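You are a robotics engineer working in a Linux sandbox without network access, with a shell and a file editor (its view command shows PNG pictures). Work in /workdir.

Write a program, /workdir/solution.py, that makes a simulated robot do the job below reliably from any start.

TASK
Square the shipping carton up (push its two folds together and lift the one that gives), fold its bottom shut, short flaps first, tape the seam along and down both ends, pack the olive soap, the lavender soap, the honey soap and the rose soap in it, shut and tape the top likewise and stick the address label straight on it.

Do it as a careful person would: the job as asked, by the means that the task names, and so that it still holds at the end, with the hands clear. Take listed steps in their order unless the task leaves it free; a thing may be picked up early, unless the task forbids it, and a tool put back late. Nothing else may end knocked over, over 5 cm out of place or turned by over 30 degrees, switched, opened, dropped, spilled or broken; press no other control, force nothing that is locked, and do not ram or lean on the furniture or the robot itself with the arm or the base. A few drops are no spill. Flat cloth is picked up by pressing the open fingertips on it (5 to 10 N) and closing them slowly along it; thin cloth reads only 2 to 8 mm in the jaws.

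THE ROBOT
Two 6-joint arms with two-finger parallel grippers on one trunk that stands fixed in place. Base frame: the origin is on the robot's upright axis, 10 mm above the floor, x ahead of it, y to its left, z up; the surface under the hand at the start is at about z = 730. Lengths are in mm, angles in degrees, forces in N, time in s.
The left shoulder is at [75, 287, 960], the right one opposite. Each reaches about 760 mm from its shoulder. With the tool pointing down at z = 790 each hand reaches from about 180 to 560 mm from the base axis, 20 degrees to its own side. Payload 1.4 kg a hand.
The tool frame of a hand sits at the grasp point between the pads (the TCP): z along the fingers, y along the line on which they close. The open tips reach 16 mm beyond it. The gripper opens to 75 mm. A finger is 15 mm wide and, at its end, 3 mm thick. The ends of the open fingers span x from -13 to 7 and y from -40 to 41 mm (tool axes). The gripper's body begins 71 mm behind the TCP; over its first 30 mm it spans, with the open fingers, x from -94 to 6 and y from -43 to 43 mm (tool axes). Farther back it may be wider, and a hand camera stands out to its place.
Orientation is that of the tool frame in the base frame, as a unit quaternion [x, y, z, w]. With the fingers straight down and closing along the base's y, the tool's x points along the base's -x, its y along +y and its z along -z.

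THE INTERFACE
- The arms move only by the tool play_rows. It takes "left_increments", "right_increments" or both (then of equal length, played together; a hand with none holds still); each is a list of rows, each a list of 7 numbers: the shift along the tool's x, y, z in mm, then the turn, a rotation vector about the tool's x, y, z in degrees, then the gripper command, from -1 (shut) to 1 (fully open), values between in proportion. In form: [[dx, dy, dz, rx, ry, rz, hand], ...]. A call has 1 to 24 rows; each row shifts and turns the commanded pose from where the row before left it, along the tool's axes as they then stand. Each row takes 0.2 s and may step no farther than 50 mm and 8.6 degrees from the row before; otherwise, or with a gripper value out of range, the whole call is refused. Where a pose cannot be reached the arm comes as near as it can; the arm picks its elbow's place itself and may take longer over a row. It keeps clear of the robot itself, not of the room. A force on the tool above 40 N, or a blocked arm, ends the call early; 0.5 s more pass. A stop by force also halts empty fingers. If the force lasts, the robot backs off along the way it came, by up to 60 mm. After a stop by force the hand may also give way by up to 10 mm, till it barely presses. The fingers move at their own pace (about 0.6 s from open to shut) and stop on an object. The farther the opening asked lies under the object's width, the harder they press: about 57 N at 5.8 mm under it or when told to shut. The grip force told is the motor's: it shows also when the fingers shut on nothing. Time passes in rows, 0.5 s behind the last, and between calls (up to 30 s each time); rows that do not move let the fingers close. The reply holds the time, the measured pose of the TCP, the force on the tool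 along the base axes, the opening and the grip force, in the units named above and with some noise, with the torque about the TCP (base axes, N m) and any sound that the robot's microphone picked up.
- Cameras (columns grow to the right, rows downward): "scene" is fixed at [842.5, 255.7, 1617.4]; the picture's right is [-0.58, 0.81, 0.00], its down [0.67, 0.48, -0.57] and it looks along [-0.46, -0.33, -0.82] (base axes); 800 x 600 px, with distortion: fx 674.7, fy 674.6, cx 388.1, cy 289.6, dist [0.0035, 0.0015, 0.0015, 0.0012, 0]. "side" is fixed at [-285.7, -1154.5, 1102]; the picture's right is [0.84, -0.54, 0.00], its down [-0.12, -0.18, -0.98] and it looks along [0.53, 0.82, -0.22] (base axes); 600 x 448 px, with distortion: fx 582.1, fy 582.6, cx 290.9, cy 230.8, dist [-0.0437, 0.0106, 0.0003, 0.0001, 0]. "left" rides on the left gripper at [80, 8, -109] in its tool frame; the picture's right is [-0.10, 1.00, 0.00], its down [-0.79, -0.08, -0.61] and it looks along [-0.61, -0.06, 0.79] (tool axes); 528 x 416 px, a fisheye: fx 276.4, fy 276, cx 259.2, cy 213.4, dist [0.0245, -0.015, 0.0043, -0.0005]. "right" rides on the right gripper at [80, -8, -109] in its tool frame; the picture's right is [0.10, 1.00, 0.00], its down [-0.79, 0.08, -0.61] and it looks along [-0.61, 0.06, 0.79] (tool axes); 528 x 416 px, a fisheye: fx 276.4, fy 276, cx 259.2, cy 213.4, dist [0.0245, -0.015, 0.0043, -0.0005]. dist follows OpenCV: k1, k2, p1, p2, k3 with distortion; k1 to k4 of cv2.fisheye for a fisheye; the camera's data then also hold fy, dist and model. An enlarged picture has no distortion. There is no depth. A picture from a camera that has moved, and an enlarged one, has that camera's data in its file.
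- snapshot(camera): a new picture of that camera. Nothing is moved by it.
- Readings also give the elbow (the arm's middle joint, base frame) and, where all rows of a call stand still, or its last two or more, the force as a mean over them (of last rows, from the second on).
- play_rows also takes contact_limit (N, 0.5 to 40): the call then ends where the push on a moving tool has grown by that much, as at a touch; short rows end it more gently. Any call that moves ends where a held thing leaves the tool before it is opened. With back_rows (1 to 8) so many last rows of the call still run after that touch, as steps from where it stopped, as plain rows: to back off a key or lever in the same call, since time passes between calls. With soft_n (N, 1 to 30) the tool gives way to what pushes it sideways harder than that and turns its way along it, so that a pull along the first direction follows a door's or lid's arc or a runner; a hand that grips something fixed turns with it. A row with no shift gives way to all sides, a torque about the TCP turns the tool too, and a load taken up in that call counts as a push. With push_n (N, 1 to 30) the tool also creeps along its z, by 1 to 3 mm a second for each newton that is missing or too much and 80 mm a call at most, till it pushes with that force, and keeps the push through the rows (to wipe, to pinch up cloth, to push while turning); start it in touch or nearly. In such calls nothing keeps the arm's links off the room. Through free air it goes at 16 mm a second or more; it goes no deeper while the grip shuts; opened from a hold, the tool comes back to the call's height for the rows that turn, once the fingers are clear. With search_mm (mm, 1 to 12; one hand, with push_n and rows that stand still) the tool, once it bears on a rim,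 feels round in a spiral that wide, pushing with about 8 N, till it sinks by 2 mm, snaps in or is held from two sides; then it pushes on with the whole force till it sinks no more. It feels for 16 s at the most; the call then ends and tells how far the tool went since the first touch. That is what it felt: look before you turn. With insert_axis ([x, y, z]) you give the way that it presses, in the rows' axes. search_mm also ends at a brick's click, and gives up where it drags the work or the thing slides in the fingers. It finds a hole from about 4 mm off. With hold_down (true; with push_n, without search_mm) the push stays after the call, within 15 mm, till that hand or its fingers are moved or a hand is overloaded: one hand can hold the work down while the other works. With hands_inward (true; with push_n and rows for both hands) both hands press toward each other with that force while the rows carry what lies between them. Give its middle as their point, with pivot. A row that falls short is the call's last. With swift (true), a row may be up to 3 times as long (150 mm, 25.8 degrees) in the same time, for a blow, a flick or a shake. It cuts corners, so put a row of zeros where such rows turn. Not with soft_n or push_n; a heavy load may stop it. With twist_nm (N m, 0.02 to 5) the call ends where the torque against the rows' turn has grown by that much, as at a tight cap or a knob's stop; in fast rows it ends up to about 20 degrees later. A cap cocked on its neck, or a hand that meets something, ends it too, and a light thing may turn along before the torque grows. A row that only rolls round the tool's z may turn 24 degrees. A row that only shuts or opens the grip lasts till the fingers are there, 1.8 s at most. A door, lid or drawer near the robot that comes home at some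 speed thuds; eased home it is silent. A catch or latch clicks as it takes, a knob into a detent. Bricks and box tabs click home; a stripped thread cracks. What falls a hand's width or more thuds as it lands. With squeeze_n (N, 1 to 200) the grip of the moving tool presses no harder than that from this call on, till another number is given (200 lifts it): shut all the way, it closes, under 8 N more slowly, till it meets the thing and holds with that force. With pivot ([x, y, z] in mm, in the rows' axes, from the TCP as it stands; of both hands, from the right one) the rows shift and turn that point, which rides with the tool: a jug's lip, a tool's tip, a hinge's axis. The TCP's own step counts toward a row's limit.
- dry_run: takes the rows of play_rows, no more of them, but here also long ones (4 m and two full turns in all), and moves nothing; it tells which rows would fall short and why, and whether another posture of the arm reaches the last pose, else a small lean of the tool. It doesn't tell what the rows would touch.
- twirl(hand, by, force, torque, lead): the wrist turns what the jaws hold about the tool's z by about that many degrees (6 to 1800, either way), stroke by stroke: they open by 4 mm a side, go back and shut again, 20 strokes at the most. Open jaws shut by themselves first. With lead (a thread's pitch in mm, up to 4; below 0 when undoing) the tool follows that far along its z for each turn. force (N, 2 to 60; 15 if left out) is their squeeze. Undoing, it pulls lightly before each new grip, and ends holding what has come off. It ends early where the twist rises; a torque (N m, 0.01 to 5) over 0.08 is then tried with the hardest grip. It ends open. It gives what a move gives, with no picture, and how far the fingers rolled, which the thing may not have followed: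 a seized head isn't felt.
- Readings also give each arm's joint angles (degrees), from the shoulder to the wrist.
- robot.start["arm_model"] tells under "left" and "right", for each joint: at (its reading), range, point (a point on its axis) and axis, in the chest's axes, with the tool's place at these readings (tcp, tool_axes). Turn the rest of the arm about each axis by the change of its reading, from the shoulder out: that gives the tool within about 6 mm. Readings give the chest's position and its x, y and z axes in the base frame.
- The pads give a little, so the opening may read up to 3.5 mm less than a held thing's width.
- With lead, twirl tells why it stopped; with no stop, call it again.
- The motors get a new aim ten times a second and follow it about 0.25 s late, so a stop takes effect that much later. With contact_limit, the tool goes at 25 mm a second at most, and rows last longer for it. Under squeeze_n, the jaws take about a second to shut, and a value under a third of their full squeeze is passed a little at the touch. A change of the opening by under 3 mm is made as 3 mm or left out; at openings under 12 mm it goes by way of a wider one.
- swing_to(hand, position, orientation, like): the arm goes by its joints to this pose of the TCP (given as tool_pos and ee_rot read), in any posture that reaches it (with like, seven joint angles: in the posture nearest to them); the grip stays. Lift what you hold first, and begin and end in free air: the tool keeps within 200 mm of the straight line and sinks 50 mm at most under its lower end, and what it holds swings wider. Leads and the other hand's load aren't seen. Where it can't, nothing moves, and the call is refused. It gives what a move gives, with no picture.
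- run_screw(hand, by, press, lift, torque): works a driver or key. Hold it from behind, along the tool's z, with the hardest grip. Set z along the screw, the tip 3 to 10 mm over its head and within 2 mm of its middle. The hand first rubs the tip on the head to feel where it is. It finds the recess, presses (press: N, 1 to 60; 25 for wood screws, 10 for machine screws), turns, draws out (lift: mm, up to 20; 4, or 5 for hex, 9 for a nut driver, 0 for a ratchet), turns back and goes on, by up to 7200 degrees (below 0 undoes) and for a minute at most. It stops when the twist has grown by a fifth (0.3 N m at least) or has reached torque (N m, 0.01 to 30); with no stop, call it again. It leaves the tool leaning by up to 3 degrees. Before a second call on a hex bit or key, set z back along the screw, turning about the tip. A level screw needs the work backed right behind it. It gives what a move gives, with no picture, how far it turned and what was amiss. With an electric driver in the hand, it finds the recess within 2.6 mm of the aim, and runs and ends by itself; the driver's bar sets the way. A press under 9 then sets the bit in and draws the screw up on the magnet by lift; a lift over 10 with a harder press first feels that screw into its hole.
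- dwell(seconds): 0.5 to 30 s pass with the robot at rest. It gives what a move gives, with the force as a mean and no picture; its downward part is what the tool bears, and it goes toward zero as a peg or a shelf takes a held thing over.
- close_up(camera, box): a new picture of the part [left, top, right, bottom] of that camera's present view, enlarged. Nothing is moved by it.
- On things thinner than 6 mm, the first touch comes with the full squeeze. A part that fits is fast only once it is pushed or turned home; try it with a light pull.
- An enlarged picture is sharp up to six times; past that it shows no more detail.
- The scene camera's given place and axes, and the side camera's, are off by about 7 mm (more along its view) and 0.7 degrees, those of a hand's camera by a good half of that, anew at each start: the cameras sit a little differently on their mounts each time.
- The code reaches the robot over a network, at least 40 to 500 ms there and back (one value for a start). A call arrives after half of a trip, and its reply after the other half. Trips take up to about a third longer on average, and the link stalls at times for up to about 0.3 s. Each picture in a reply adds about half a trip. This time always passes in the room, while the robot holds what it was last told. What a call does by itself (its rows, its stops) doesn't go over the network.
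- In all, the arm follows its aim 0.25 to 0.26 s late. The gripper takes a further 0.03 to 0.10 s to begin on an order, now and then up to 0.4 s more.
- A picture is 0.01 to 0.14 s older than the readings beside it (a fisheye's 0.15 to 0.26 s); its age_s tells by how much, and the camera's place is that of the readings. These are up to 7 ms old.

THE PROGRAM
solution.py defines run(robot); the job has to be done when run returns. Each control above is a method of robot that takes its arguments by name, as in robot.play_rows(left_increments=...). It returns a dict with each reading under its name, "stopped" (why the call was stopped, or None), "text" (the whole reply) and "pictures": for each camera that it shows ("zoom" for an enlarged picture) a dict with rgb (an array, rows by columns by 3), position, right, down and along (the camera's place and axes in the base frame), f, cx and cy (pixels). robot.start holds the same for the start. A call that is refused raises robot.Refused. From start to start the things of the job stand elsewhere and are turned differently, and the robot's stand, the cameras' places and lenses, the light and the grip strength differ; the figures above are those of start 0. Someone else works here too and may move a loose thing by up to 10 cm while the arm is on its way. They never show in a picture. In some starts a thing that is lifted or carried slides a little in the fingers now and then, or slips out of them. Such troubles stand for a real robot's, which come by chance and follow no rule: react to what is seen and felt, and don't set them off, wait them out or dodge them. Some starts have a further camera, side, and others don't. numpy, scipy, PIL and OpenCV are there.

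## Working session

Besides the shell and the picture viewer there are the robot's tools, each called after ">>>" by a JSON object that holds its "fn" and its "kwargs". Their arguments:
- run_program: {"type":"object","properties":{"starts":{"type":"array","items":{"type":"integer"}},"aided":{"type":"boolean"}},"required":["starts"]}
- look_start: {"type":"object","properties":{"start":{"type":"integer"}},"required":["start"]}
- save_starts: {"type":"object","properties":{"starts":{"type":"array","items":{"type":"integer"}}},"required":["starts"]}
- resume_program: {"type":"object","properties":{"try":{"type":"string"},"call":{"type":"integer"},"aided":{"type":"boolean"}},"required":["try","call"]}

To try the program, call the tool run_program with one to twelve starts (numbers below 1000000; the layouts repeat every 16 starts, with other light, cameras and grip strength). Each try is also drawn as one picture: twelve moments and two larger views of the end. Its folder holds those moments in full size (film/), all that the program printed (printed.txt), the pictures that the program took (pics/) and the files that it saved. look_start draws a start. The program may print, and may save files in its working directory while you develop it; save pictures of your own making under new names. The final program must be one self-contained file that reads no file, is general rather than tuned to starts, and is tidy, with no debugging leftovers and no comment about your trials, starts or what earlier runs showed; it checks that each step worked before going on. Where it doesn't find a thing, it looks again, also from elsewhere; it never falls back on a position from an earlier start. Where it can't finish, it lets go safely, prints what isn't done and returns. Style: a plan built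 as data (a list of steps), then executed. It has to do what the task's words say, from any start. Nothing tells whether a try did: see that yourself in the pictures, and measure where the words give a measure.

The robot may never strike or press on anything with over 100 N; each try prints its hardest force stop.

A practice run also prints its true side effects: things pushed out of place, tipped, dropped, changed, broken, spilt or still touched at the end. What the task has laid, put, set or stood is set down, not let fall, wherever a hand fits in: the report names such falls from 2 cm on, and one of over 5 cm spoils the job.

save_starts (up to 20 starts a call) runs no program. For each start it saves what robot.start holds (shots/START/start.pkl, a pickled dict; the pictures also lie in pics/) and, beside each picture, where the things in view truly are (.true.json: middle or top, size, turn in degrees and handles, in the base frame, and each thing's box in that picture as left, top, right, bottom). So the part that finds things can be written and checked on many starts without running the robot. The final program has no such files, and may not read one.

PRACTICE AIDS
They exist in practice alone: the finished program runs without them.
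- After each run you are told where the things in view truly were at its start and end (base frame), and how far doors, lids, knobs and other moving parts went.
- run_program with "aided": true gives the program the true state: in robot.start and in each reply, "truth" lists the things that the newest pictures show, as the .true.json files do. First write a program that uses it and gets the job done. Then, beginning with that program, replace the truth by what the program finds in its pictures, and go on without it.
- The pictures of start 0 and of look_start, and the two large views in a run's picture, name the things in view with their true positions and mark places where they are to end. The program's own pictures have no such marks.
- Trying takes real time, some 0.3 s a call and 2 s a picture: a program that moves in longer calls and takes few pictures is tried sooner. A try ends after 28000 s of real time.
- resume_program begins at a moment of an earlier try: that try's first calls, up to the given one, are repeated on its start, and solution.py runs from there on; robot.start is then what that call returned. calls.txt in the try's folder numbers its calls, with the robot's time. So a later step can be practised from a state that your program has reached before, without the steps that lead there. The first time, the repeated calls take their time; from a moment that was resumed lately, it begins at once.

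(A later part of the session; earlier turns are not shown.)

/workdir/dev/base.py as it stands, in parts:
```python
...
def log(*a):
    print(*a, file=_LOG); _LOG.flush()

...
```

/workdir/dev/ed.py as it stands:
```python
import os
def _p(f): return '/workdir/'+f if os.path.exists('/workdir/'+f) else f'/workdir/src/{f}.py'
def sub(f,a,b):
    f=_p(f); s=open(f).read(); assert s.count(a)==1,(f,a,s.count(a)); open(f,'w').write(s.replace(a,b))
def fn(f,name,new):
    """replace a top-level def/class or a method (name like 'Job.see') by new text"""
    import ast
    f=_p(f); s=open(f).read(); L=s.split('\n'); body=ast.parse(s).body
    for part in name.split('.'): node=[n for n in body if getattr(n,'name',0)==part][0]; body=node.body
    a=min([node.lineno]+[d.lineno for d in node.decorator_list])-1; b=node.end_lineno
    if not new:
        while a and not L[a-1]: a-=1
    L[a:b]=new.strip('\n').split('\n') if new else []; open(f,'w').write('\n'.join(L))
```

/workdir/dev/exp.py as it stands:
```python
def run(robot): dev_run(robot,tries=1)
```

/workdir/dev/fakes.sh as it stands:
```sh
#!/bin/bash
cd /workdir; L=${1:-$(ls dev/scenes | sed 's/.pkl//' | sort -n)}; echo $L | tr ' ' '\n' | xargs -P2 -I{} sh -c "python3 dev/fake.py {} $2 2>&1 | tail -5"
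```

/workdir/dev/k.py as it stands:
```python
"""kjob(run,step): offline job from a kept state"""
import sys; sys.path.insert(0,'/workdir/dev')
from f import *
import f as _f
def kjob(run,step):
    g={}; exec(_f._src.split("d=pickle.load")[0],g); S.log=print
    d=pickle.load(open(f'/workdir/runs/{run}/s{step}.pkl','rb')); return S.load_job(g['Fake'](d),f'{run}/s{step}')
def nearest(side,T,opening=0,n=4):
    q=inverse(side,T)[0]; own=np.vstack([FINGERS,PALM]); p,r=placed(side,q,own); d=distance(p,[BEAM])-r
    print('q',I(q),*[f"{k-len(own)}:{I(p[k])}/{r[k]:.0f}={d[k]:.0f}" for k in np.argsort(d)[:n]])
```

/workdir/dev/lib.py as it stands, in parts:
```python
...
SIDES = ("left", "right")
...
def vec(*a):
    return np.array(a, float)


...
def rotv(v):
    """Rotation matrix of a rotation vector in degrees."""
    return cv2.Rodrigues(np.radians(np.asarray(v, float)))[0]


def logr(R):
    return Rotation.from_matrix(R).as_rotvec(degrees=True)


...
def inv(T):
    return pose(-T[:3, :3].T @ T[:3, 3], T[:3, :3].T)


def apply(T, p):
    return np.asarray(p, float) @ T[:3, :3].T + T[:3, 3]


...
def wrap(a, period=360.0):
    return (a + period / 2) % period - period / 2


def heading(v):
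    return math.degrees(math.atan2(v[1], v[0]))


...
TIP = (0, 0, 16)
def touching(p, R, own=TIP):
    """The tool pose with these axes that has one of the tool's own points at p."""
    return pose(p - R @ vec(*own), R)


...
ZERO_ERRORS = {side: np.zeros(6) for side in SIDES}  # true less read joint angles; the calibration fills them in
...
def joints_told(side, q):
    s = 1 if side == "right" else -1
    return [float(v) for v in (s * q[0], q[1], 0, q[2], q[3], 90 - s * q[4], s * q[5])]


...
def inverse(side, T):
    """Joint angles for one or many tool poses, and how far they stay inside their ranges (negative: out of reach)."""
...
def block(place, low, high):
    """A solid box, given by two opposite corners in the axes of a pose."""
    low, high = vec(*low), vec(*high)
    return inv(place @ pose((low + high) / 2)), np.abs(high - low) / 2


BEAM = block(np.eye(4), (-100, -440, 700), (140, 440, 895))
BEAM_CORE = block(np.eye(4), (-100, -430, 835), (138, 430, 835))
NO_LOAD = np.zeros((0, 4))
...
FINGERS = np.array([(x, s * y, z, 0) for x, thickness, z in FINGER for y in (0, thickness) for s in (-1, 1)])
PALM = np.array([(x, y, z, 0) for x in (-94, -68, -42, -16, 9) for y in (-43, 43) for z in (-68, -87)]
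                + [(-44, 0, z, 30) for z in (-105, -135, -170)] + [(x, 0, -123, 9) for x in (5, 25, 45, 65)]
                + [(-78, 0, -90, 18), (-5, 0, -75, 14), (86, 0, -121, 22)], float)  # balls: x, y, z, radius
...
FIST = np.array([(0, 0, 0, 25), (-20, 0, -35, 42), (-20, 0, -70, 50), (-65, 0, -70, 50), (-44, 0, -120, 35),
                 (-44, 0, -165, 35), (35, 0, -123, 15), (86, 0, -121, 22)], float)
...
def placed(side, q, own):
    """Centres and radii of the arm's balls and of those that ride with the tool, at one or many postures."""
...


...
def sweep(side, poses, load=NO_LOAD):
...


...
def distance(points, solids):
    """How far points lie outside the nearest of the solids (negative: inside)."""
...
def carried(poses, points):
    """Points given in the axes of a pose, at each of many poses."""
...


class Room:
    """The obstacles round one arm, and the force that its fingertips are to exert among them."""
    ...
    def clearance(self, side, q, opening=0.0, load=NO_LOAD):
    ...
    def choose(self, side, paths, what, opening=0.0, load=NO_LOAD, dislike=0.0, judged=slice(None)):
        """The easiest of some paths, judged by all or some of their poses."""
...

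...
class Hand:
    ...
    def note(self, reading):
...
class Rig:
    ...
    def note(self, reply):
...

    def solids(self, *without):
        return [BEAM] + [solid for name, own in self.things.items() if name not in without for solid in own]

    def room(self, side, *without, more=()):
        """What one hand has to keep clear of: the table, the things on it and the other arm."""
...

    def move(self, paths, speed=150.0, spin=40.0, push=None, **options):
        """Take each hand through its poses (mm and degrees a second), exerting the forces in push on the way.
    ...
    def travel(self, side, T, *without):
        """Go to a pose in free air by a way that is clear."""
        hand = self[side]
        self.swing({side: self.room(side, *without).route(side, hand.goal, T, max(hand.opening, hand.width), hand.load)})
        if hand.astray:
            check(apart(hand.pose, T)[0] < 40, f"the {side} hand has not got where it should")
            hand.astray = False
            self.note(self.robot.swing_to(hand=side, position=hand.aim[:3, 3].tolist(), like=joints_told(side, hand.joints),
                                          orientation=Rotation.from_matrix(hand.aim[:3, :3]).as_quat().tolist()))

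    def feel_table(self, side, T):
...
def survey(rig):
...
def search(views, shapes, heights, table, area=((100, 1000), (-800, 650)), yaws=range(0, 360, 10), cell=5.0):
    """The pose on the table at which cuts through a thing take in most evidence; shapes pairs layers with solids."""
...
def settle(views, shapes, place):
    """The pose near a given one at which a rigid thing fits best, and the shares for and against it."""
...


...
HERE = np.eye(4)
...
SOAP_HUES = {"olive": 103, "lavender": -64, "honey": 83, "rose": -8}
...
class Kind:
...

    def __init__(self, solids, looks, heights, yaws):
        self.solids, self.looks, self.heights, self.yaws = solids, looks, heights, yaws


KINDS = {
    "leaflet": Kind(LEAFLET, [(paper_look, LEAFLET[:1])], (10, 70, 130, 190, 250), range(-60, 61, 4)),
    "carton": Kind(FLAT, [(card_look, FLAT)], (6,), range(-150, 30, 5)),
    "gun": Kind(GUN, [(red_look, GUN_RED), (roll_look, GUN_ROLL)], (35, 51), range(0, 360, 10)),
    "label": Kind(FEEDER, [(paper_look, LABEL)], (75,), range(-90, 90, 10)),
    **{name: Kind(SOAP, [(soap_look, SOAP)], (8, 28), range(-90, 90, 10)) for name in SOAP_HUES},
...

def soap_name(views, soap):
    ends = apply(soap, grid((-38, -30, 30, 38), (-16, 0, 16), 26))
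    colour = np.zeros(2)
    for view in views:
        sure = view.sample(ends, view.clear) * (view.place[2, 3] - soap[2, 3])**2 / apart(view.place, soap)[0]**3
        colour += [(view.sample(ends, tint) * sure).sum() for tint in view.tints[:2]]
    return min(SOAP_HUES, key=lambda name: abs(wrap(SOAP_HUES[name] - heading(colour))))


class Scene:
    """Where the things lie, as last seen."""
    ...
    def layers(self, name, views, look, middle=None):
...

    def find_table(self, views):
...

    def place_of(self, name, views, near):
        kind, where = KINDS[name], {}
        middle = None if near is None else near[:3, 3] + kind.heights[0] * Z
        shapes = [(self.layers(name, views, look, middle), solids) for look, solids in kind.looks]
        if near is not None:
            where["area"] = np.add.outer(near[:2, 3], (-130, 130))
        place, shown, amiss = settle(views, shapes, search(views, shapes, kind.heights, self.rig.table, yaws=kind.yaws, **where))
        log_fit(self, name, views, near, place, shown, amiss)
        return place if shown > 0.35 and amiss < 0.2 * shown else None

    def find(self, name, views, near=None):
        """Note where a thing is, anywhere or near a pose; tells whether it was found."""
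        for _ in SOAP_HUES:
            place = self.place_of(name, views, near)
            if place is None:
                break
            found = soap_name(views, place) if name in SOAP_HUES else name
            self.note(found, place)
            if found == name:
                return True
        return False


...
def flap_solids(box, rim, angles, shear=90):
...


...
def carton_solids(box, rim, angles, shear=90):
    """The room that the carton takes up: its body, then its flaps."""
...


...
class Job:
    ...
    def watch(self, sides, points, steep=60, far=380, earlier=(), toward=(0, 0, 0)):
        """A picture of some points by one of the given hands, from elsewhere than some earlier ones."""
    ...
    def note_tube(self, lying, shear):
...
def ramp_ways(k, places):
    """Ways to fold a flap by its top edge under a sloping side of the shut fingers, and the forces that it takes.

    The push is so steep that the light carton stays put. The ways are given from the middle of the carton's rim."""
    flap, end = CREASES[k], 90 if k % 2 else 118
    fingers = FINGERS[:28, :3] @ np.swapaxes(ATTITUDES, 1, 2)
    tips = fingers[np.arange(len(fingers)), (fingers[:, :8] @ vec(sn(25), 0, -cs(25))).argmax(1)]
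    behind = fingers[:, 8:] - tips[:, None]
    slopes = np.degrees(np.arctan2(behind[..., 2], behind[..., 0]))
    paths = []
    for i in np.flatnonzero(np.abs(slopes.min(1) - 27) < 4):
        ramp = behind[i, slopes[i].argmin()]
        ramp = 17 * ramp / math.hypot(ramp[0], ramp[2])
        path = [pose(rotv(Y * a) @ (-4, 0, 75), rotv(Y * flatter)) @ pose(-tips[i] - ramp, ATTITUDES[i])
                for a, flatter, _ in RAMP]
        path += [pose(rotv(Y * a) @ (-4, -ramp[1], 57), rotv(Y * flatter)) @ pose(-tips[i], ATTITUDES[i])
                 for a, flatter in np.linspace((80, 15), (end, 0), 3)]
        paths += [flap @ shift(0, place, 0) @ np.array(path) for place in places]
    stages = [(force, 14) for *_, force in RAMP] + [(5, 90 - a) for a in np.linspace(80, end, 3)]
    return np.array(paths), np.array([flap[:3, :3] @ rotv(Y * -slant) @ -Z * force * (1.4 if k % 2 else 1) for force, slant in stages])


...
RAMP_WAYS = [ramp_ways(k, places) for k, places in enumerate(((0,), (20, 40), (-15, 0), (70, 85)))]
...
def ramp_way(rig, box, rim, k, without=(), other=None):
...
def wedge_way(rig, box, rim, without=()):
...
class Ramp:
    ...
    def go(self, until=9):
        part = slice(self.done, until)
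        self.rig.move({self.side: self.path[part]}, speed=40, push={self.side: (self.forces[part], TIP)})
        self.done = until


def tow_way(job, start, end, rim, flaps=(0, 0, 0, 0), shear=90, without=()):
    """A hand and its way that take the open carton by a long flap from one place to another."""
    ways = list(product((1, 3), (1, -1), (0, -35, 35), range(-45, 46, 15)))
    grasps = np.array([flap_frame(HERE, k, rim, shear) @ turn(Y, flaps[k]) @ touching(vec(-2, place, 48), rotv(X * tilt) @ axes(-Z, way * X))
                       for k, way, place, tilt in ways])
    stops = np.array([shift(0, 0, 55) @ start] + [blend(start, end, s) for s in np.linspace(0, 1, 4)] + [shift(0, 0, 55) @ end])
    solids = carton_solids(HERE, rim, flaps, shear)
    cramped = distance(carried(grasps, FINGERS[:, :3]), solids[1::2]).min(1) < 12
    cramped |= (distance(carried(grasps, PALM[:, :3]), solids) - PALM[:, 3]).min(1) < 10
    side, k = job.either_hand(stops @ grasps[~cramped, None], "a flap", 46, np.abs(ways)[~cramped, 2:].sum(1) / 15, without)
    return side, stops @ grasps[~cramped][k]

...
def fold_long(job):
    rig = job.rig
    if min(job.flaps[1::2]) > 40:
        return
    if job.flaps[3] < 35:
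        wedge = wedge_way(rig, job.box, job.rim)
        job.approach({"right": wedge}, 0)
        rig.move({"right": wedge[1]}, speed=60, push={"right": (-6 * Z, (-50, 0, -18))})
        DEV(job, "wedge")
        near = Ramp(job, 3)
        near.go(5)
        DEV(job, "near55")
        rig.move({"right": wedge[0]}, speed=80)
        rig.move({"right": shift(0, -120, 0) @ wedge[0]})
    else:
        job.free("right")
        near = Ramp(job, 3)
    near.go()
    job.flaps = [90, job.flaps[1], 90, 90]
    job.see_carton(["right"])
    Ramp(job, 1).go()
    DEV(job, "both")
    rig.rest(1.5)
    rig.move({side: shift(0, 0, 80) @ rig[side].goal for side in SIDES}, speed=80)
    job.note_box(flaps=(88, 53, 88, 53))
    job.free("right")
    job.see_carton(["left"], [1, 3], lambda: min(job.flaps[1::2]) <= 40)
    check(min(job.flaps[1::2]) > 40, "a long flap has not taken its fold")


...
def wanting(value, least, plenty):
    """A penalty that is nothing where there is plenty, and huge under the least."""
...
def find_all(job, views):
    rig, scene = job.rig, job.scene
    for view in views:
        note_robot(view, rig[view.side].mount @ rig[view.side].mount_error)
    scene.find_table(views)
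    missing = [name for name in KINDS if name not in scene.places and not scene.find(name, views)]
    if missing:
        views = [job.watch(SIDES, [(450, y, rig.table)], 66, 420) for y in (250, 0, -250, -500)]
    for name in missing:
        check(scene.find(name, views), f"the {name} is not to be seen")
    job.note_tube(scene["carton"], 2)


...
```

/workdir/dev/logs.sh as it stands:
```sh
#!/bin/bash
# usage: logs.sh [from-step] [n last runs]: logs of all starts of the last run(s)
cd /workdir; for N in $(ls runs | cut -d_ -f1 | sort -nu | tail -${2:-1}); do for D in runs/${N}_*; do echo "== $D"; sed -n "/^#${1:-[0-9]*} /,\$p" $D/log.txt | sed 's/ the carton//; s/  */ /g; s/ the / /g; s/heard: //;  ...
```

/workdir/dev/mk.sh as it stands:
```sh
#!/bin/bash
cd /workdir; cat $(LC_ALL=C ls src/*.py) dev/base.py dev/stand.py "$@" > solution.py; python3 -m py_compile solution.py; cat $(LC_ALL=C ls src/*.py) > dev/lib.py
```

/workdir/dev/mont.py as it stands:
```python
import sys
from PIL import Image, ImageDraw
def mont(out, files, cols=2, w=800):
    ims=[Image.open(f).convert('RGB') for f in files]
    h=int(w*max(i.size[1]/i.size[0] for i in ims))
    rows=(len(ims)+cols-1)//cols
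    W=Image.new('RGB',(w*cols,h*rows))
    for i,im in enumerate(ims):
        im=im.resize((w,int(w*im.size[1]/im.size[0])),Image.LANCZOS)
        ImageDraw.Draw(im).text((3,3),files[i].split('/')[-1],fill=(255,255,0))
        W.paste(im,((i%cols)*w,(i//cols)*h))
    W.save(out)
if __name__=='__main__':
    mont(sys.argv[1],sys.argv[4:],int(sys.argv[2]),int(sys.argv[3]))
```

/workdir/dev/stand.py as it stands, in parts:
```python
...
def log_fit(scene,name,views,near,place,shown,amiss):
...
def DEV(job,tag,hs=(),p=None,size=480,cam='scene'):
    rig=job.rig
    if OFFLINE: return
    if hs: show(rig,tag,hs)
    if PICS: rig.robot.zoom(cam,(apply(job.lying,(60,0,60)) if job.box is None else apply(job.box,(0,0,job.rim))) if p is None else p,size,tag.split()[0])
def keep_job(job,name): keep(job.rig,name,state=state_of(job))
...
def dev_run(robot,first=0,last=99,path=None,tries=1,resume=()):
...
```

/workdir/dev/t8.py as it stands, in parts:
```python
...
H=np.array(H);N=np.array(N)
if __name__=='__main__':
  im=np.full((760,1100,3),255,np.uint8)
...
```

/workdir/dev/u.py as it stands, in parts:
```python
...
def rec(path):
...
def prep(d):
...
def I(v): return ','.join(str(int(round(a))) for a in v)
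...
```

```bash
cd /workdir/dev && cat > t10.py <<'E'
"""replay find_all on survey records: t10.py glob"""
from u import *
def survey_scene(path,show=False):
    d=rec(path); ZERO_ERRORS.update(d['zero']); V=prep(d); rig=types.SimpleNamespace(table=d['table'],things={}); sc=Scene(rig); sc.find_table(V); o=[]
    lib.log_fit=lambda s,n,v,near,p,shown,amiss:o.append(f"{n[:3]} {I(p[:2,3]) if show else ''} {shown*100:.0f}/{amiss*100:.0f}")
    miss=[n for n in KINDS if n not in sc.places and not sc.find(n,V)]
    print(path.split('/')[2],'|'.join(o),miss); return d,V,sc
if __name__=='__main__':
    for p in sorted(glob.glob(f'../runs/{sys.argv[1]}/rec*survey.pkl')): survey_scene(p,True)
E
python3 t10.py '062_start13'; python3 t10.py '059_start13'
```

```text
062_start13 lea 876,-203 41/1|car 397,-250 71/3|gun 392,-580 74/7|lab 561,-50 97/0|oli 540,147 88/2|oli 341,-9 89/4|lav 454,-10 88/3|lav 341,-9 89/4|lav 454,-10 88/3|lav 341,-9 89/4|hon 454,-10 88/3|hon 341,-9 89/4|hon 454,-10 88/3|hon 341,-9 89/4 ['lavender', 'honey']
059_start13 lea 876,-205 41/1|car 396,-249 73/4|gun 392,-580 74/7|lab 561,-50 96/0|oli 540,147 88/2|oli 341,-9 89/4|lav 299,147 83/2|hon 455,-10 88/3|hon 341,-9 89/4|hon 455,-10 88/3|hon 341,-9 89/4 ['honey']
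059_start13 lea 874,-201 40/1|car 397,-250 78/5|gun 392,-579 74/7|lab 561,-51 97/0|oli 299,147 86/2|oli 539,147 88/2|oli 454,-11 91/3|hon 341,-9 89/4|hon 454,-11 91/3|hon 341,-9 89/4|hon 454,-11 91/3 ['honey']
```

```bash
cd /workdir && grep -n soap_name src/*.py; python3 - <<'E'
import sys,re; sys.path.insert(0,'dev')
from ed import *
sub('dd_things','def soap_name(','def soap_hue(')
sub('dd_things','    return min(SOAP_HUES, key=lambda name: abs(wrap(SOAP_HUES[name] - heading(colour))))','    return heading(colour)')
fn('dd_things','Scene.place_of','''    def place_of(self, name, views, near):
        kind, where = KINDS[name], {}
        middle = None if near is None else near[:3, 3] + kind.heights[0] * Z
        shapes = [(self.layers(name, views, look, middle), solids) for look, solids in kind.looks]
        if near is not None:
            where["area"] = np.add.outer(near[:2, 3], (-130, 130))
            place, shown, amiss = settle(views, shapes, near)
        if near is None or shown < 0.6 or amiss > 0.04:
            place, shown, amiss = settle(views, shapes, search(views, shapes, kind.heights, self.rig.table, yaws=kind.yaws, **where))
        log_fit(self, name, views, near, place, shown, amiss)
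        return place if shown > kind.least and amiss < 0.2 * shown else None
''')
sub('dd_things','''            found = soap_name(views, place) if name in SOAP_HUES else name
''','''            found = self.which_soap(soap_hue(views, place), name) if name in SOAP_HUES else name
''')
sub('dd_things','''    def find(self''','''    def which_soap(self, hue, sought):
        """Of two soaps that are much alike, it is rather the one that is sought or has not been seen yet."""
        return min(SOAP_HUES, key=lambda name: abs(wrap(SOAP_HUES[name] - hue)) - 25 * (name == sought) - 25 * (name not in self.places))

    def find(self''')
sub('dd_things','''heights, yaws):
        self.solids, self.looks, self.heights, self.yaws = solids, looks, heights, yaws''','''heights, yaws, least=0.35):
        self.solids, self.looks, self.heights, self.yaws = solids, looks, heights, yaws
        self.least = least  # the share of it that has to show''')
sub('dd_things','range(-60, 61, 4))','range(-60, 61, 4), 0.15)')
sub('k_site','''    job.note_tube(scene["carton"], 2)''','''    alike = ("honey", "olive")
    for name, place in zip(alike, sorted((scene[name] for name in alike), key=lambda place: soap_hue(views, place))):
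        scene.note(name, place)
    job.note_tube(scene["carton"], 2)''')
sub('k_site','        views = [job.watch(SIDES, [(450, y, rig.table)]','        views += [job.watch(SIDES, [(450, y, rig.table)]')
sub('ab_room','BEAM_CORE =','MAST = block(np.eye(4), (-200, -90, 895), (20, 90, 1800))\nBEAM_CORE =')
sub('b_rig','return [BEAM] +','return [BEAM, MAST] +')
sub('b_rig','''            self.note(self.robot.swing_to(hand=side, position=hand.aim[:3, 3].tolist(), like=joints_told(side, hand.joints),
                                          orientation=Rotation.from_matrix(hand.aim[:3, :3]).as_quat().tolist()))
''','''            with suppress(self.robot.Refused):
                self.note(self.robot.swing_to(hand=side, position=hand.aim[:3, 3].tolist(), like=joints_told(side, hand.joints),
                                              orientation=Rotation.from_matrix(hand.aim[:3, :3]).as_quat().tolist()))
                hand.astray = False
''')
sub('b_rig','''            hand.astray = False
            with''','''            with''')
sub('f_flaps','''    stages = [(force''','''    if k == 3:  # This hand stays while the far flap comes down beside it.
        swept = [flap_solids(HERE, 0, (0, a, 0, 0))[1] for a in range(10, 90, 10)]
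        paths = [path for path in paths if distance(apply(path[-1], np.vstack([FINGERS, PALM])[:, :3]), swept).min() > 12]
    stages = [(force''')
E
dev/mk.sh dev/exp.py; cd dev;  python3 - <<'E'
from k import *
print([len(r[0]) for r in RAMP_WAYS])
for st in (10,22):
    job=kjob('062_start11',st); rig=job.rig
    p=ramp_way(rig,job.box,job.rim,3,other=sweep('right',wedge_way(rig,job.box,job.rim)[1:])); T=p[-1]; q=inverse('left',T)[0]
    print((inv(job.box)@T)[:3].T.round(2).tolist(),[round(Room(0,carton_solids(job.box,job.rim,(0,a,0,0))[2:3]).clearance('left',q)) for a in range(0,91,15)])
print(placed('left',vec(-101.2,20.7,90.4,58.2,41.1,39.5),FIST)[0].T.round())
E
python3 t10.py '0[456]*' | sed 's/ -\?[0-9]*,-\?[0-9]* / /g'
```

```text
src/dd_things.py:45:def soap_name(views, soap):
src/dd_things.py:105:            found = soap_name(views, place) if name in SOAP_HUES else name
[238, 476, 476, 0]Traceback (most recent call last):
  File "<stdin>", line 5, in <module>
  File "/workdir/solution.py", line 1659, in ramp_way
    paths = box @ shift(0, 0, rim) @ RAMP_WAYS[k][0]
            ~~~~~~~~~~~~~~~~~~~~~~~^~~~~~~~~~~~~~~~~
ValueError: matmul: Input operand 1 has a mismatch in its core dimension 0, with gufunc signature (n?,k),(k,m?)->(n?,m?) (size 0 is different from 4)
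Traceback (most recent call last):
  File "/workdir/dev/t10.py", line 9, in <module>
    for p in sorted(glob.glob(f'../runs/{sys.argv[1]}/rec*survey.pkl')): survey_scene(p,True)
                                                                         ~~~~~~~~~~~~^^^^^^^^
  File "/workdir/dev/t10.py", line 4, in survey_scene
    d=rec(path); ZERO_ERRORS.update(d['zero']); V=prep(d); rig=types.SimpleNamespace(table=d['table'],things={}); sc=Scene(rig); sc.find_table(V); o=[]
                                    ~^^^^^^^^
KeyError: 'zero'
```

```bash
cd /workdir && python3 - <<'E'
import sys,re; sys.path.insert(0,'dev')
from ed import *
sub('f_flaps','''    if k == 3:  # This hand stays while the far flap comes down beside it.
        swept = [flap_solids(HERE, 0, (0, a, 0, 0))[1] for a in range(10, 90, 10)]
        paths = [path for path in paths if distance(apply(path[-1], np.vstack([FINGERS, PALM])[:, :3]), swept).min() > 12]
''','')
sub('f_flaps','''        self.done = until
''','''        self.done = until

    def lean_aside(self, solids):
        """Keep the flap down, but turn the hand about its fingertips, away from some solids."""
        last, rig = self.path[-1], self.rig
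        turns = np.array(list(product(range(-30, 31, 10), repeat=3)))
        poses = np.array([touching(apply(last, TIP), rotv(by) @ last[:3, :3]) for by in turns])
        points = carried(poses, np.vstack([FINGERS[8:], PALM])[:, :3])
        rise = (points[..., 2] - apply(last, TIP)[2]) / np.linalg.norm(points - apply(last, TIP), axis=-1)
        dislike = np.linalg.norm(turns, axis=1) / 5 + wanting(rise.min(1), 0.1, 0.25) - np.minimum(distance(points[:, 8:], solids).min(1), 25)
        aside = rig.room(self.side, "carton").choose(self.side, poses[:, None], "a flap", dislike=dislike)
        log('   aside', I(logr(aside[0][:3, :3] @ last[:3, :3].T)), round(distance(apply(aside[0], FINGERS[16:, :3]), solids).min()))
        rig.move({self.side: aside}, push={self.side: (self.forces[-1], TIP)})
''')
sub('f_flaps','''    job.flaps = [90, job.flaps[1], 90, 90]
''','''    near.lean_aside([flap_solids(job.box, job.rim, (0, angle, 0, 0))[1] for angle in range(0, 90, 10)])
    job.flaps = [90, job.flaps[1], 90, 90]
''')
sub('dev/stand.py','    if PICS:','    if PICS and job.lying is not None:')
E
dev/mk.sh dev/exp.py; SHOW=aside dev/fakes.sh "11 5"; cd dev; python3 -c "
from f import *
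print(placed('left',vec(-101.2,20.7,90.4,58.2,41.1,39.5),FIST)[0].T.round())"
python3 t10.py '0[56]*' | sed 's/ -\?[0-9]*,-\?[0-9]* / /g' &  python3 t10.py '04[789]*' | sed 's/ -\?[0-9]*,-\?[0-9]* / /g'; wait
```

```text
L11 robot 839s cpu 26s aside 30,10,20 22|aside 30,0,10 19
L5 robot 1067s cpu 34s aside 20,10,30 25|aside 30,0,20 25
[[ 117.   83.   61.   33.   15.  -12.   63.   97.   50.   44.   38.   27.   17.    8.   -2.   19.  -40.  -25.  -24.]
 [ -82.  -87.  -78. -111.  -82.  -70.  -24.   12.  249.  218.  189.  131.   81.   35.  -11.  -62.  -51. -130. -125.]
 [ 991. 1011. 1037. 1025. 1068. 1101. 1091. 1103. 1044. 1128. 1207. 1249. 1229. 1211. 1193. 1175. 1175. 1114. 1137.]]
051_start10 lea 41/1|car 85/3|gun 72/4|lab 94/0|oli 92/1|oli 94/1|oli 92/2|hon 88/3 []
051_start11 lea 44/0|car 87/1|gun 81/2|lab 98/0|oli 96/1|lav 97/1|hon 92/3|ros 91/1 []
051_start2 lea 46/1|car 90/2|gun 85/2|lab 99/0|oli 93/2|lav 88/2|lav 94/1|ros 95/1 []
059_start11 lea 44/0|car 87/1|gun 80/2|lab 98/0|oli 96/1|lav 97/1|hon 92/3|ros 93/1 []
059_start13 lea 41/1|car 73/4|gun 74/7|lab 96/0|oli 88/2|oli 89/4|lav 83/2|hon 88/3 []
059_start13 lea 40/1|car 78/5|gun 74/7|lab 97/0|oli 86/2|oli 88/2|oli 91/3|hon 89/4 []
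059_start3 lea 43/0|car 85/2|gun 79/2|lab 97/0|oli 95/0|oli 93/2|lav 90/2|lav 90/3 []
062_start11 lea 43/0|car 88/1|gun 81/2|lab 98/0|oli 97/1|oli 96/1|hon 92/3|ros 89/1 []
062_start13 lea 41/1|car 71/3|gun 74/7|lab 97/0|oli 88/2|oli 89/4|lav 88/3|lav 83/2 []
062_start14 lea 43/1|car 65/1|gun 82/3|lab 95/0|oli 96/1|lav 96/1|hon 88/2|ros 87/1 []
047_start17 lea 45/1|car 80/2|gun 78/3|lab 97/0|oli 93/2|lav 94/1|lav 86/4|lav 85/2 []
047_start19 lea 40/1|car 82/3|gun 73/3|lab 95/0|oli 94/1|oli 91/3|lav 87/3|lav 86/4 []
047_start20 lea 51/1|car 85/2|gun 87/2|lab 99/0|oli 97/0|lav 90/1|lav 91/0|lav 70/1 []
047_start21 lea 42/1|car 84/2|gun 73/3|lab 96/0|oli 89/4|lav 85/1|hon 91/2|hon 94/1 []
047_start22 lea 44/1|car 91/2|gun 83/2|lab 95/0|oli 96/0|lav 89/2|hon 89/3|ros 94/1 []
047_start24 lea 47/1|car 85/3|gun 80/2|lab 96/0|oli 92/3|lav 87/1|lav 88/2|hon 89/4 []
047_start28 lea 35/1|car 89/3|gun 69/6|lab 96/0|oli 92/1|oli 92/2|lav 84/3|lav 94/1 []
048_start10 lea 40/1|car 85/2|gun 72/4|lab 94/0|oli 92/1|oli 94/1|oli 92/2|hon 88/3 []
048_start11 lea 44/0|car 87/1|gun 81/2|lab 98/0|oli 96/1|lav 97/1|hon 92/3|ros 91/1 []
048_start15 lea 47/1|car 87/3|gun 88/2|lab 96/0|oli 94/2|lav 92/1|lav 90/4|lav 92/2 []
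048_start7 lea 48/1|car 84/2|gun 89/2|lab 97/0|oli 96/1|lav 96/1|hon 93/0|hon 94/2 []
```

```bash
cd /workdir && cat > dev/exp.py <<'E'
def run(robot): dev_run(robot,tries=1,resume=[('062_start11',22)])
E
dev/mk.sh dev/exp.py
```

```text
(no output)
```

>>> {"fn": "resume_program", "kwargs": {"try": "062_start11", "call": 475, "aided": true}}

```text
start 11: the program ran to its end; ended at 1028 s after 114 calls; force stops 0; side effects: so label is still touched; picture: runs/063_start11/film.png
truly, at the start (base frame, mm): shipping carton middle [442.0, -265.0, 733.0], turned -53.0 degrees; olive soap middle [426.0, -40.0, 748.0], turned 149.0 degrees; shipping carton inside top [411.0, -289.0, 810.0], turned -53.0 degrees; lavender soap middle [389.0, 200.0, 748.0], turned -176.0 degrees; honey soap middle [569.0, 176.0, 748.0], turned 146.0 degrees; rose soap middle [340.0, 56.0, 748.0], turned -107.0 degrees; address label middle [612.0, 9.0, 806.0], turned -130.0 degrees; shipping carton left bottom flap middle [357.0, -285.0, 740.0], turned to 0.0 degrees (shut 90.0, open 0.0); shipping carton left wall middle [421.0, -237.0, 740.0], turned to 2.0 degrees (shut 90.0, open 0.0); shipping carton front bottom flap middle [375.0, -315.0, 733.0], turned to 0.0 degrees (shut 90.0, open 0.0); shipping carton left top flap middle [485.0, -189.0, 740.0], turned to 0.0 degrees (shut 90.0, open 0.0); shipping carton front top flap middle [509.0, -214.0, 733.0], turned to 0.0 degrees (shut 90.0, open 0.0); shipping carton back bottom flap middle [466.0, -435.0, 742.0], turned to 0.0 degrees (shut 90.0, open 0.0); shipping carton back wall middle [533.0, -384.0, 742.0], turned to 178.0 degrees (shut 90.0, open 0.0); shipping carton back top flap middle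 [600.0, -334.0, 742.0], turned to 0.0 degrees (shut 90.0, open 0.0); shipping carton right bottom flap middle [490.0, -461.0, 736.0], turned to -0.0 degrees (shut 90.0, open 0.0)
truly, at the end (base frame, mm): shipping carton middle [495.0, -128.0, 779.0], turned -53.0 degrees; olive soap middle [478.0, -208.0, 755.0], turned 125.0 degrees; shipping carton inside top [434.0, -174.0, 739.0], turned -53.0 degrees; lavender soap middle [416.0, -121.0, 755.0], turned 126.0 degrees; honey soap middle [482.0, -205.0, 788.0], turned 127.0 degrees; rose soap middle [422.0, -122.0, 788.0], turned 131.0 degrees; address label middle [390.0, -181.0, 836.0], turned -143.0 degrees; shipping carton left top flap middle [393.0, -117.0, 821.0], turned to 90.0 degrees (shut 90.0, open 0.0); shipping carton back top flap middle [407.0, -202.0, 824.0], turned to 90.3 degrees (shut 90.0, open 0.0); shipping carton left wall middle [369.0, -87.0, 779.0], turned to 87.4 degrees (shut 90.0, open 0.0); shipping carton front top flap middle [465.0, -151.0, 824.0], turned to 90.3 degrees (shut 90.0, open 0.0); shipping carton back wall middle [377.0, -225.0, 779.0], turned to 92.6 degrees (shut 90.0, open 0.0); shipping carton left bottom flap middle [393.0, -117.0, 737.0], turned to 89.7 degrees (shut 90.0, open 0.0); shipping carton back bottom flap middle [407.0, -202.0, 733.0], turned to 90.0 degrees (shut 90.0, open 0.0); shipping carton right top flap middle [479.0, -236.0, 821.0], turned to 90.0 degrees (shut 90.0, open 0.0); shipping carton front bottom flap middle [465.0, -151.0, 733.0], turned to 90.0 degrees (shut 90.0, open 0.0)
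truly, parts that move: shipping carton left bottom flap turns from 90 (shut) to 0 (open) degrees: 0 at the start, 0 to 118.8 on the way, 89.7 at the end; shipping carton left wall turns from 90 (shut) to 0 (open) degrees: 2 at the start, 2 to 135 on the way, 87.4 at the end; shipping carton front bottom flap turns from 90 (shut) to 0 (open) degrees: 0 at the start, -1.9 to 90.3 on the way, 90 at the end; shipping carton left top flap turns from 90 (shut) to 0 (open) degrees: 0 at the start, 0 to 101 on the way, 90 at the end; shipping carton front top flap turns from 90 (shut) to 0 (open) degrees: 0 at the start, -1.7 to 90.3 on the way, 90.3 at the end; shipping carton back bottom flap turns from 90 (shut) to 0 (open) degrees: 0 at the start, -4.5 to 90.3 on the way, 90 at the end; shipping carton back wall turns from 90 (shut) to 0 (open) degrees: 178 at the start, 45 to 178 on the way, 92.6 at the end; shipping carton back top flap turns from 90 (shut) to 0 (open) degrees: 0 at the start, -2 to 90.3 on the way, 90.3 at the end
```

```bash
cd /workdir && dev/logs.sh; python3 dev/mont.py dev/m.png 4 400 $(ls runs/063_start11/0*.png | tail -12)
```

```text
== runs/063_start11

#22 [475] 829s; aside 30,10,30 24; [491] carton r 447,-170,-52 d -3,-1,-1 a 90,2,90,90 true 90,-1,90,90 sh 90/87 q 70/2; [502] carton l 446,-170,-53 d 0,-1,-1 a 88,52,88,52 true 89,50,89,52 sh 90/87 q 89/5
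#23 [503] 883s; [507] gun r d 1,1,0 q 95/1; [511] gun r d 0,1,0 q 84/1; [515] held -2,-15,14 q 65/0; [522] held 0,-22,13 q 64/0; [524] rip, snap+; roller -1,3,-1 at 126,-12,-15; roller 1,8,4 at 110,10,0; [527] rip++; roller 3,-4,-5 at 10,12,15; [534] rip++; roller 1,-1,-3 at -102,12,53; roller -4,4,3 at -135,-16,55; [537] rip, snap+; roller 7,-4,6 at -126,-55,55; [539] snap; [547] held -2,-15,14 q 65/0; [553] gun r d 2,-1,0 q 81/1; [557] carton r 445,-172,-52 d 1,-2,1 a 90,90,90,90 true 90,90,90,90 sh 90/87 q 91/3; orange 70,66,65,66,66,68,69,72,73,73,75; orange 82,78,77; orange 86,76,78
#24 [565] 997s
#25 [566] 998s; [569] label r d 0,1,1 q 100/0; label left [ 0 -1 15] 0 22
#26 [570] 1003s; label left [ 0 -1 15] 0 22;[574] at |l 589,42,817 e2,-1,6 2d F-2,2,2 M1,-9,0 w30.2;[576] shut |l 588,42,813 e1,-1,3 1d F-2,1,1 M5,0,-5 w0.3;[578] out |l 526,91,818 e2,-1,0 0d F2,-1,-1 M3,6,2 w0.3;[581] over |l 385,-155,923 e2,0,4 1d F-2,2,0 M-2,-6,0 w0.3;[583] lay |l 383,-155,884 e0,-1,3 1d F0,0,0 M7,4,-1 w0.3;[585] lay |l 377,-148,865 e1,-1,3 1d F-1,1,2 M5,0,-3 w0.3;[587] lay |l 374,-145,845 e0,-2,2 1d F0,0,2 M6,2,-3 w0.3
#27 [589] end
```

View /workdir/dev/m.png

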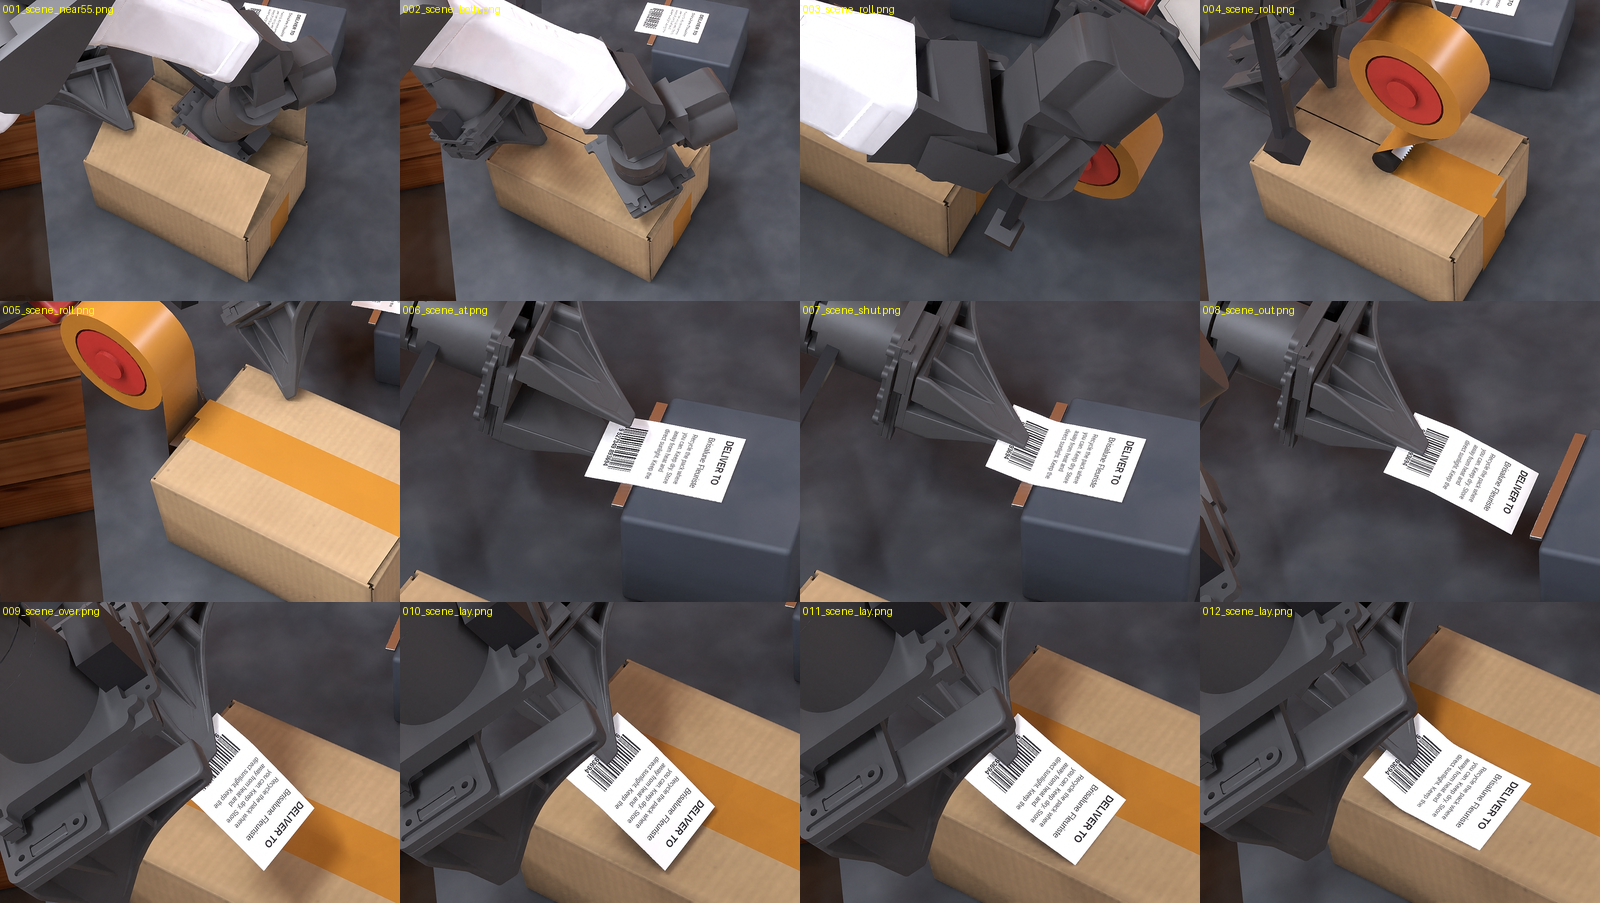

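```bash
cd /workdir && wc -l src/*.py dev/*.py | tail -40 && cat src/j_label.py src/z_plan.py dev/exp.py dev/mk.sh
```

```text
   175 src/k_site.py
    29 src/z_plan.py
    71 dev/ba.py
    23 dev/ba2.py
    29 dev/ba3.py
    26 dev/ba4.py
    28 dev/ba5.py
    36 dev/ba6.py
    57 dev/base.py
    37 dev/design.py
    13 dev/ed.py
     1 dev/exp.py
    39 dev/exp1.py
    23 dev/exp2.py
    23 dev/exp_close.py
    18 dev/exp_dry.py
    14 dev/exp_long.py
    30 dev/f.py
    34 dev/fake.py
     0 dev/fake_more.py
    19 dev/help.py
    10 dev/k.py
  2520 dev/lib.py
    15 dev/map.py
    14 dev/mont.py
    24 dev/scenes.py
    50 dev/stand.py
    10 dev/t.py
    27 dev/t1.py
     9 dev/t10.py
    20 dev/t2.py
    20 dev/t3.py
    27 dev/t4.py
    23 dev/t5.py
     6 dev/t6.py
     8 dev/t7.py
    23 dev/t8.py
     5 dev/t9.py
    59 dev/u.py
  5911 total


# ---------------------------------------------------------------- the label

LABEL_TIP = vec(-28, 0, 0)  # where the fingertips hold it, from its middle
PINCHES = np.array(list(product(range(-45, 46, 15), (1, -1), (5, 15, 25, 35))))  # skew, way, dip
LABEL_BALLS = np.array([(x, y, 0, 18) for x in (-25, 0, 25) for y in (-15, 15)], float)
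LABEL_SPOTS = np.array([turn(Z, way) @ shift(x, y) for way, x, y in product((0, 180), (-25, 0), (-38, 38))])


def label_grasp(skew, way, dip):
    """The tool on the label's free end, one finger above and one below it."""
    return touching(LABEL_TIP, rotv(Z * skew) @ axes(X * cs(dip) - Z * sn(dip), way * Z))


def peel_ways(feeder):
    """For each pinch, the way to the label's free end and off the feeder with it."""
    stops = feeder @ np.array([shift(x, 0, 75 + z) for x, z in ((-50, 0), (0, 0), (-80, 8), (-90, 50))])
    return np.array([stops @ label_grasp(*pinch) for pinch in PINCHES])


def lay_ways(top):
    """For each pinch and spot, the way that lays the label on the carton, its far end first, and leaves it."""
    stops = top @ LABEL_SPOTS[:, None] @ [shift(x, 0, z) for x, z in ((14, 80), (14, 42), (4, 24), (0, 4), (-30, 8), (-45, 50))]
    return np.array([stops @ label_grasp(skew, way, 32) for skew, way, _ in PINCHES])


def label_ways(job, box):
    """The hand that takes the label, its ways off the feeder and onto the carton, and where the label is to lie."""
    rig, top = job.rig, box @ shift(0, 0, job.rim + 4)
    peels, lays = peel_ways(job.scene["label"]), lay_ways(top)
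    room = Room(rig.table, rig.solids("label", "carton") + carton_solids(box, job.rim, job.flaps))
    marks = np.array([np.minimum(room.ease(side, peels, 30)[:, None], Room(rig.table, rig.solids("carton"))
                                 .ease(side, np.concatenate(lays), 12).reshape(lays.shape[:2])) for side in SIDES])
    check(marks.max() > 8, "no hand has a clear way to the label")
    dislike = np.abs(PINCHES) @ (0.1, 0, 0.1)
    side, k, spot = np.unravel_index(np.where(marks < 8, -999, marks - dislike[:, None]).argmax(), marks.shape)
    log('  label', SIDES[side], PINCHES[k], spot, round(marks[side, k, spot]))
    return SIDES[side], peels[k], lays[k, spot], top @ LABEL_SPOTS[spot]


def clear_feeder(job):
    """Slide the shut carton aside where it blocks the way to the label."""
    rig, middle = job.rig, (0, 0, 60)
    job.see("label")
    with suppress(Trouble):
        label_ways(job, job.box)
        return
    boxes = sites(rig, range(340, 501, 20), range(-380, 121, 25), range(-100, -49, 10))
    feeder = [block(job.scene["label"], (-300, -60, 0), (0, 60, 75))]
    dislike = (wanting(np.min([space(rig, [blend(job.box, box, s) for box in boxes], BOX_BODY) for s in (0.5, 1)], axis=0), 12, 40)
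               + wanting(job.scene.inland(carried(boxes, BOX_BODY)).min(1), 0, 30)
               + 2 * wanting(distance(carried(boxes, BOX_BODY), feeder).min(1), -30, 50)
               + np.linalg.norm((boxes - job.box)[:, :2] * (100, 100, 0, 1), axis=(1, 2)) / 40)

    def rehearse(box):
        label_ways(job, box)
        clasp_ways(rig, *shove_way(job.box, box, middle))

    site = first_workable(boxes, dislike, rehearse, "label the carton")
    clasp(job, *shove_way(job.box, site, middle))
    job.box = site
    job.see_carton()
    label_ways(job, job.box)


def stick_label(job):
    rig = job.rig
    side, peel, lay, spot = label_ways(job, job.box)
    job.approach({side: peel}, 30)
    rig.move({side: peel[1]}, speed=50)
    DEV(job, 'at', [side], peel[1][:3, 3], 260)
    rig.grip({side: 0})
    DEV(job, 'shut', [side], peel[1][:3, 3], 260)
    rig.move({side: peel[2]}, speed=40)
    DEV(job, 'out', [side], peel[2][:3, 3], 260)
    rig.move({side: peel[3]}, speed=40)
    rig[side].take("label", inv(label_grasp(0, 1, 0)), 0, (0, 0, 0), LABEL_BALLS)
    rig.travel(side, lay[0])
    DEV(job, 'over', [side], lay[0][:3, 3], 260)
    for T in lay[1:4]:
        rig.move({side: T}, speed=40)
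        DEV(job, 'lay', [side], T[:3, 3], 260)


# ---------------------------------------------------------------- the plan

def shutting(end):
    return [(f"fold the first short {end} flap", fold_short, 0), (f"fold the second short {end} flap", fold_short, 2),
            (f"fold the long {end} flaps", fold_long), (f"tape the {end}", tape)]


PLAN = [
    ("find the things", look_round),
    ("choose where to work", choose_sites),
    ("move the soaps out of the way", make_room),
    ("look at the flat carton", Job.see_carton),
    ("slide the flat carton within reach", drag_flat),
    ("square the carton up", square_up),
    ("stand the carton bottom up", stand_up),
    ("bring the carton before the hands", tow_box, "work"),
    *shutting("bottom"),
    ("roll the carton onto its side", roll_box),
    ("stand the carton on its bottom", right_box),
    ("bring the carton near the soaps", tow_box, "pack"),
    *[(f"pack soap {count} of 4", pack, count) for count in (1, 2, 3, 4)],
    ("bring the carton back before the hands", tow_box, "work"),
    *shutting("top"),
    ("put the tape gun back", return_gun),
    ("clear the way to the label", clear_feeder),
    ("stick the label on", stick_label),
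]
def run(robot): dev_run(robot,tries=1,resume=[('062_start11',22)])
#!/bin/bash
cd /workdir; cat $(LC_ALL=C ls src/*.py) dev/base.py dev/stand.py "$@" > solution.py; python3 -m py_compile solution.py; cat $(LC_ALL=C ls src/*.py) > dev/lib.py
```

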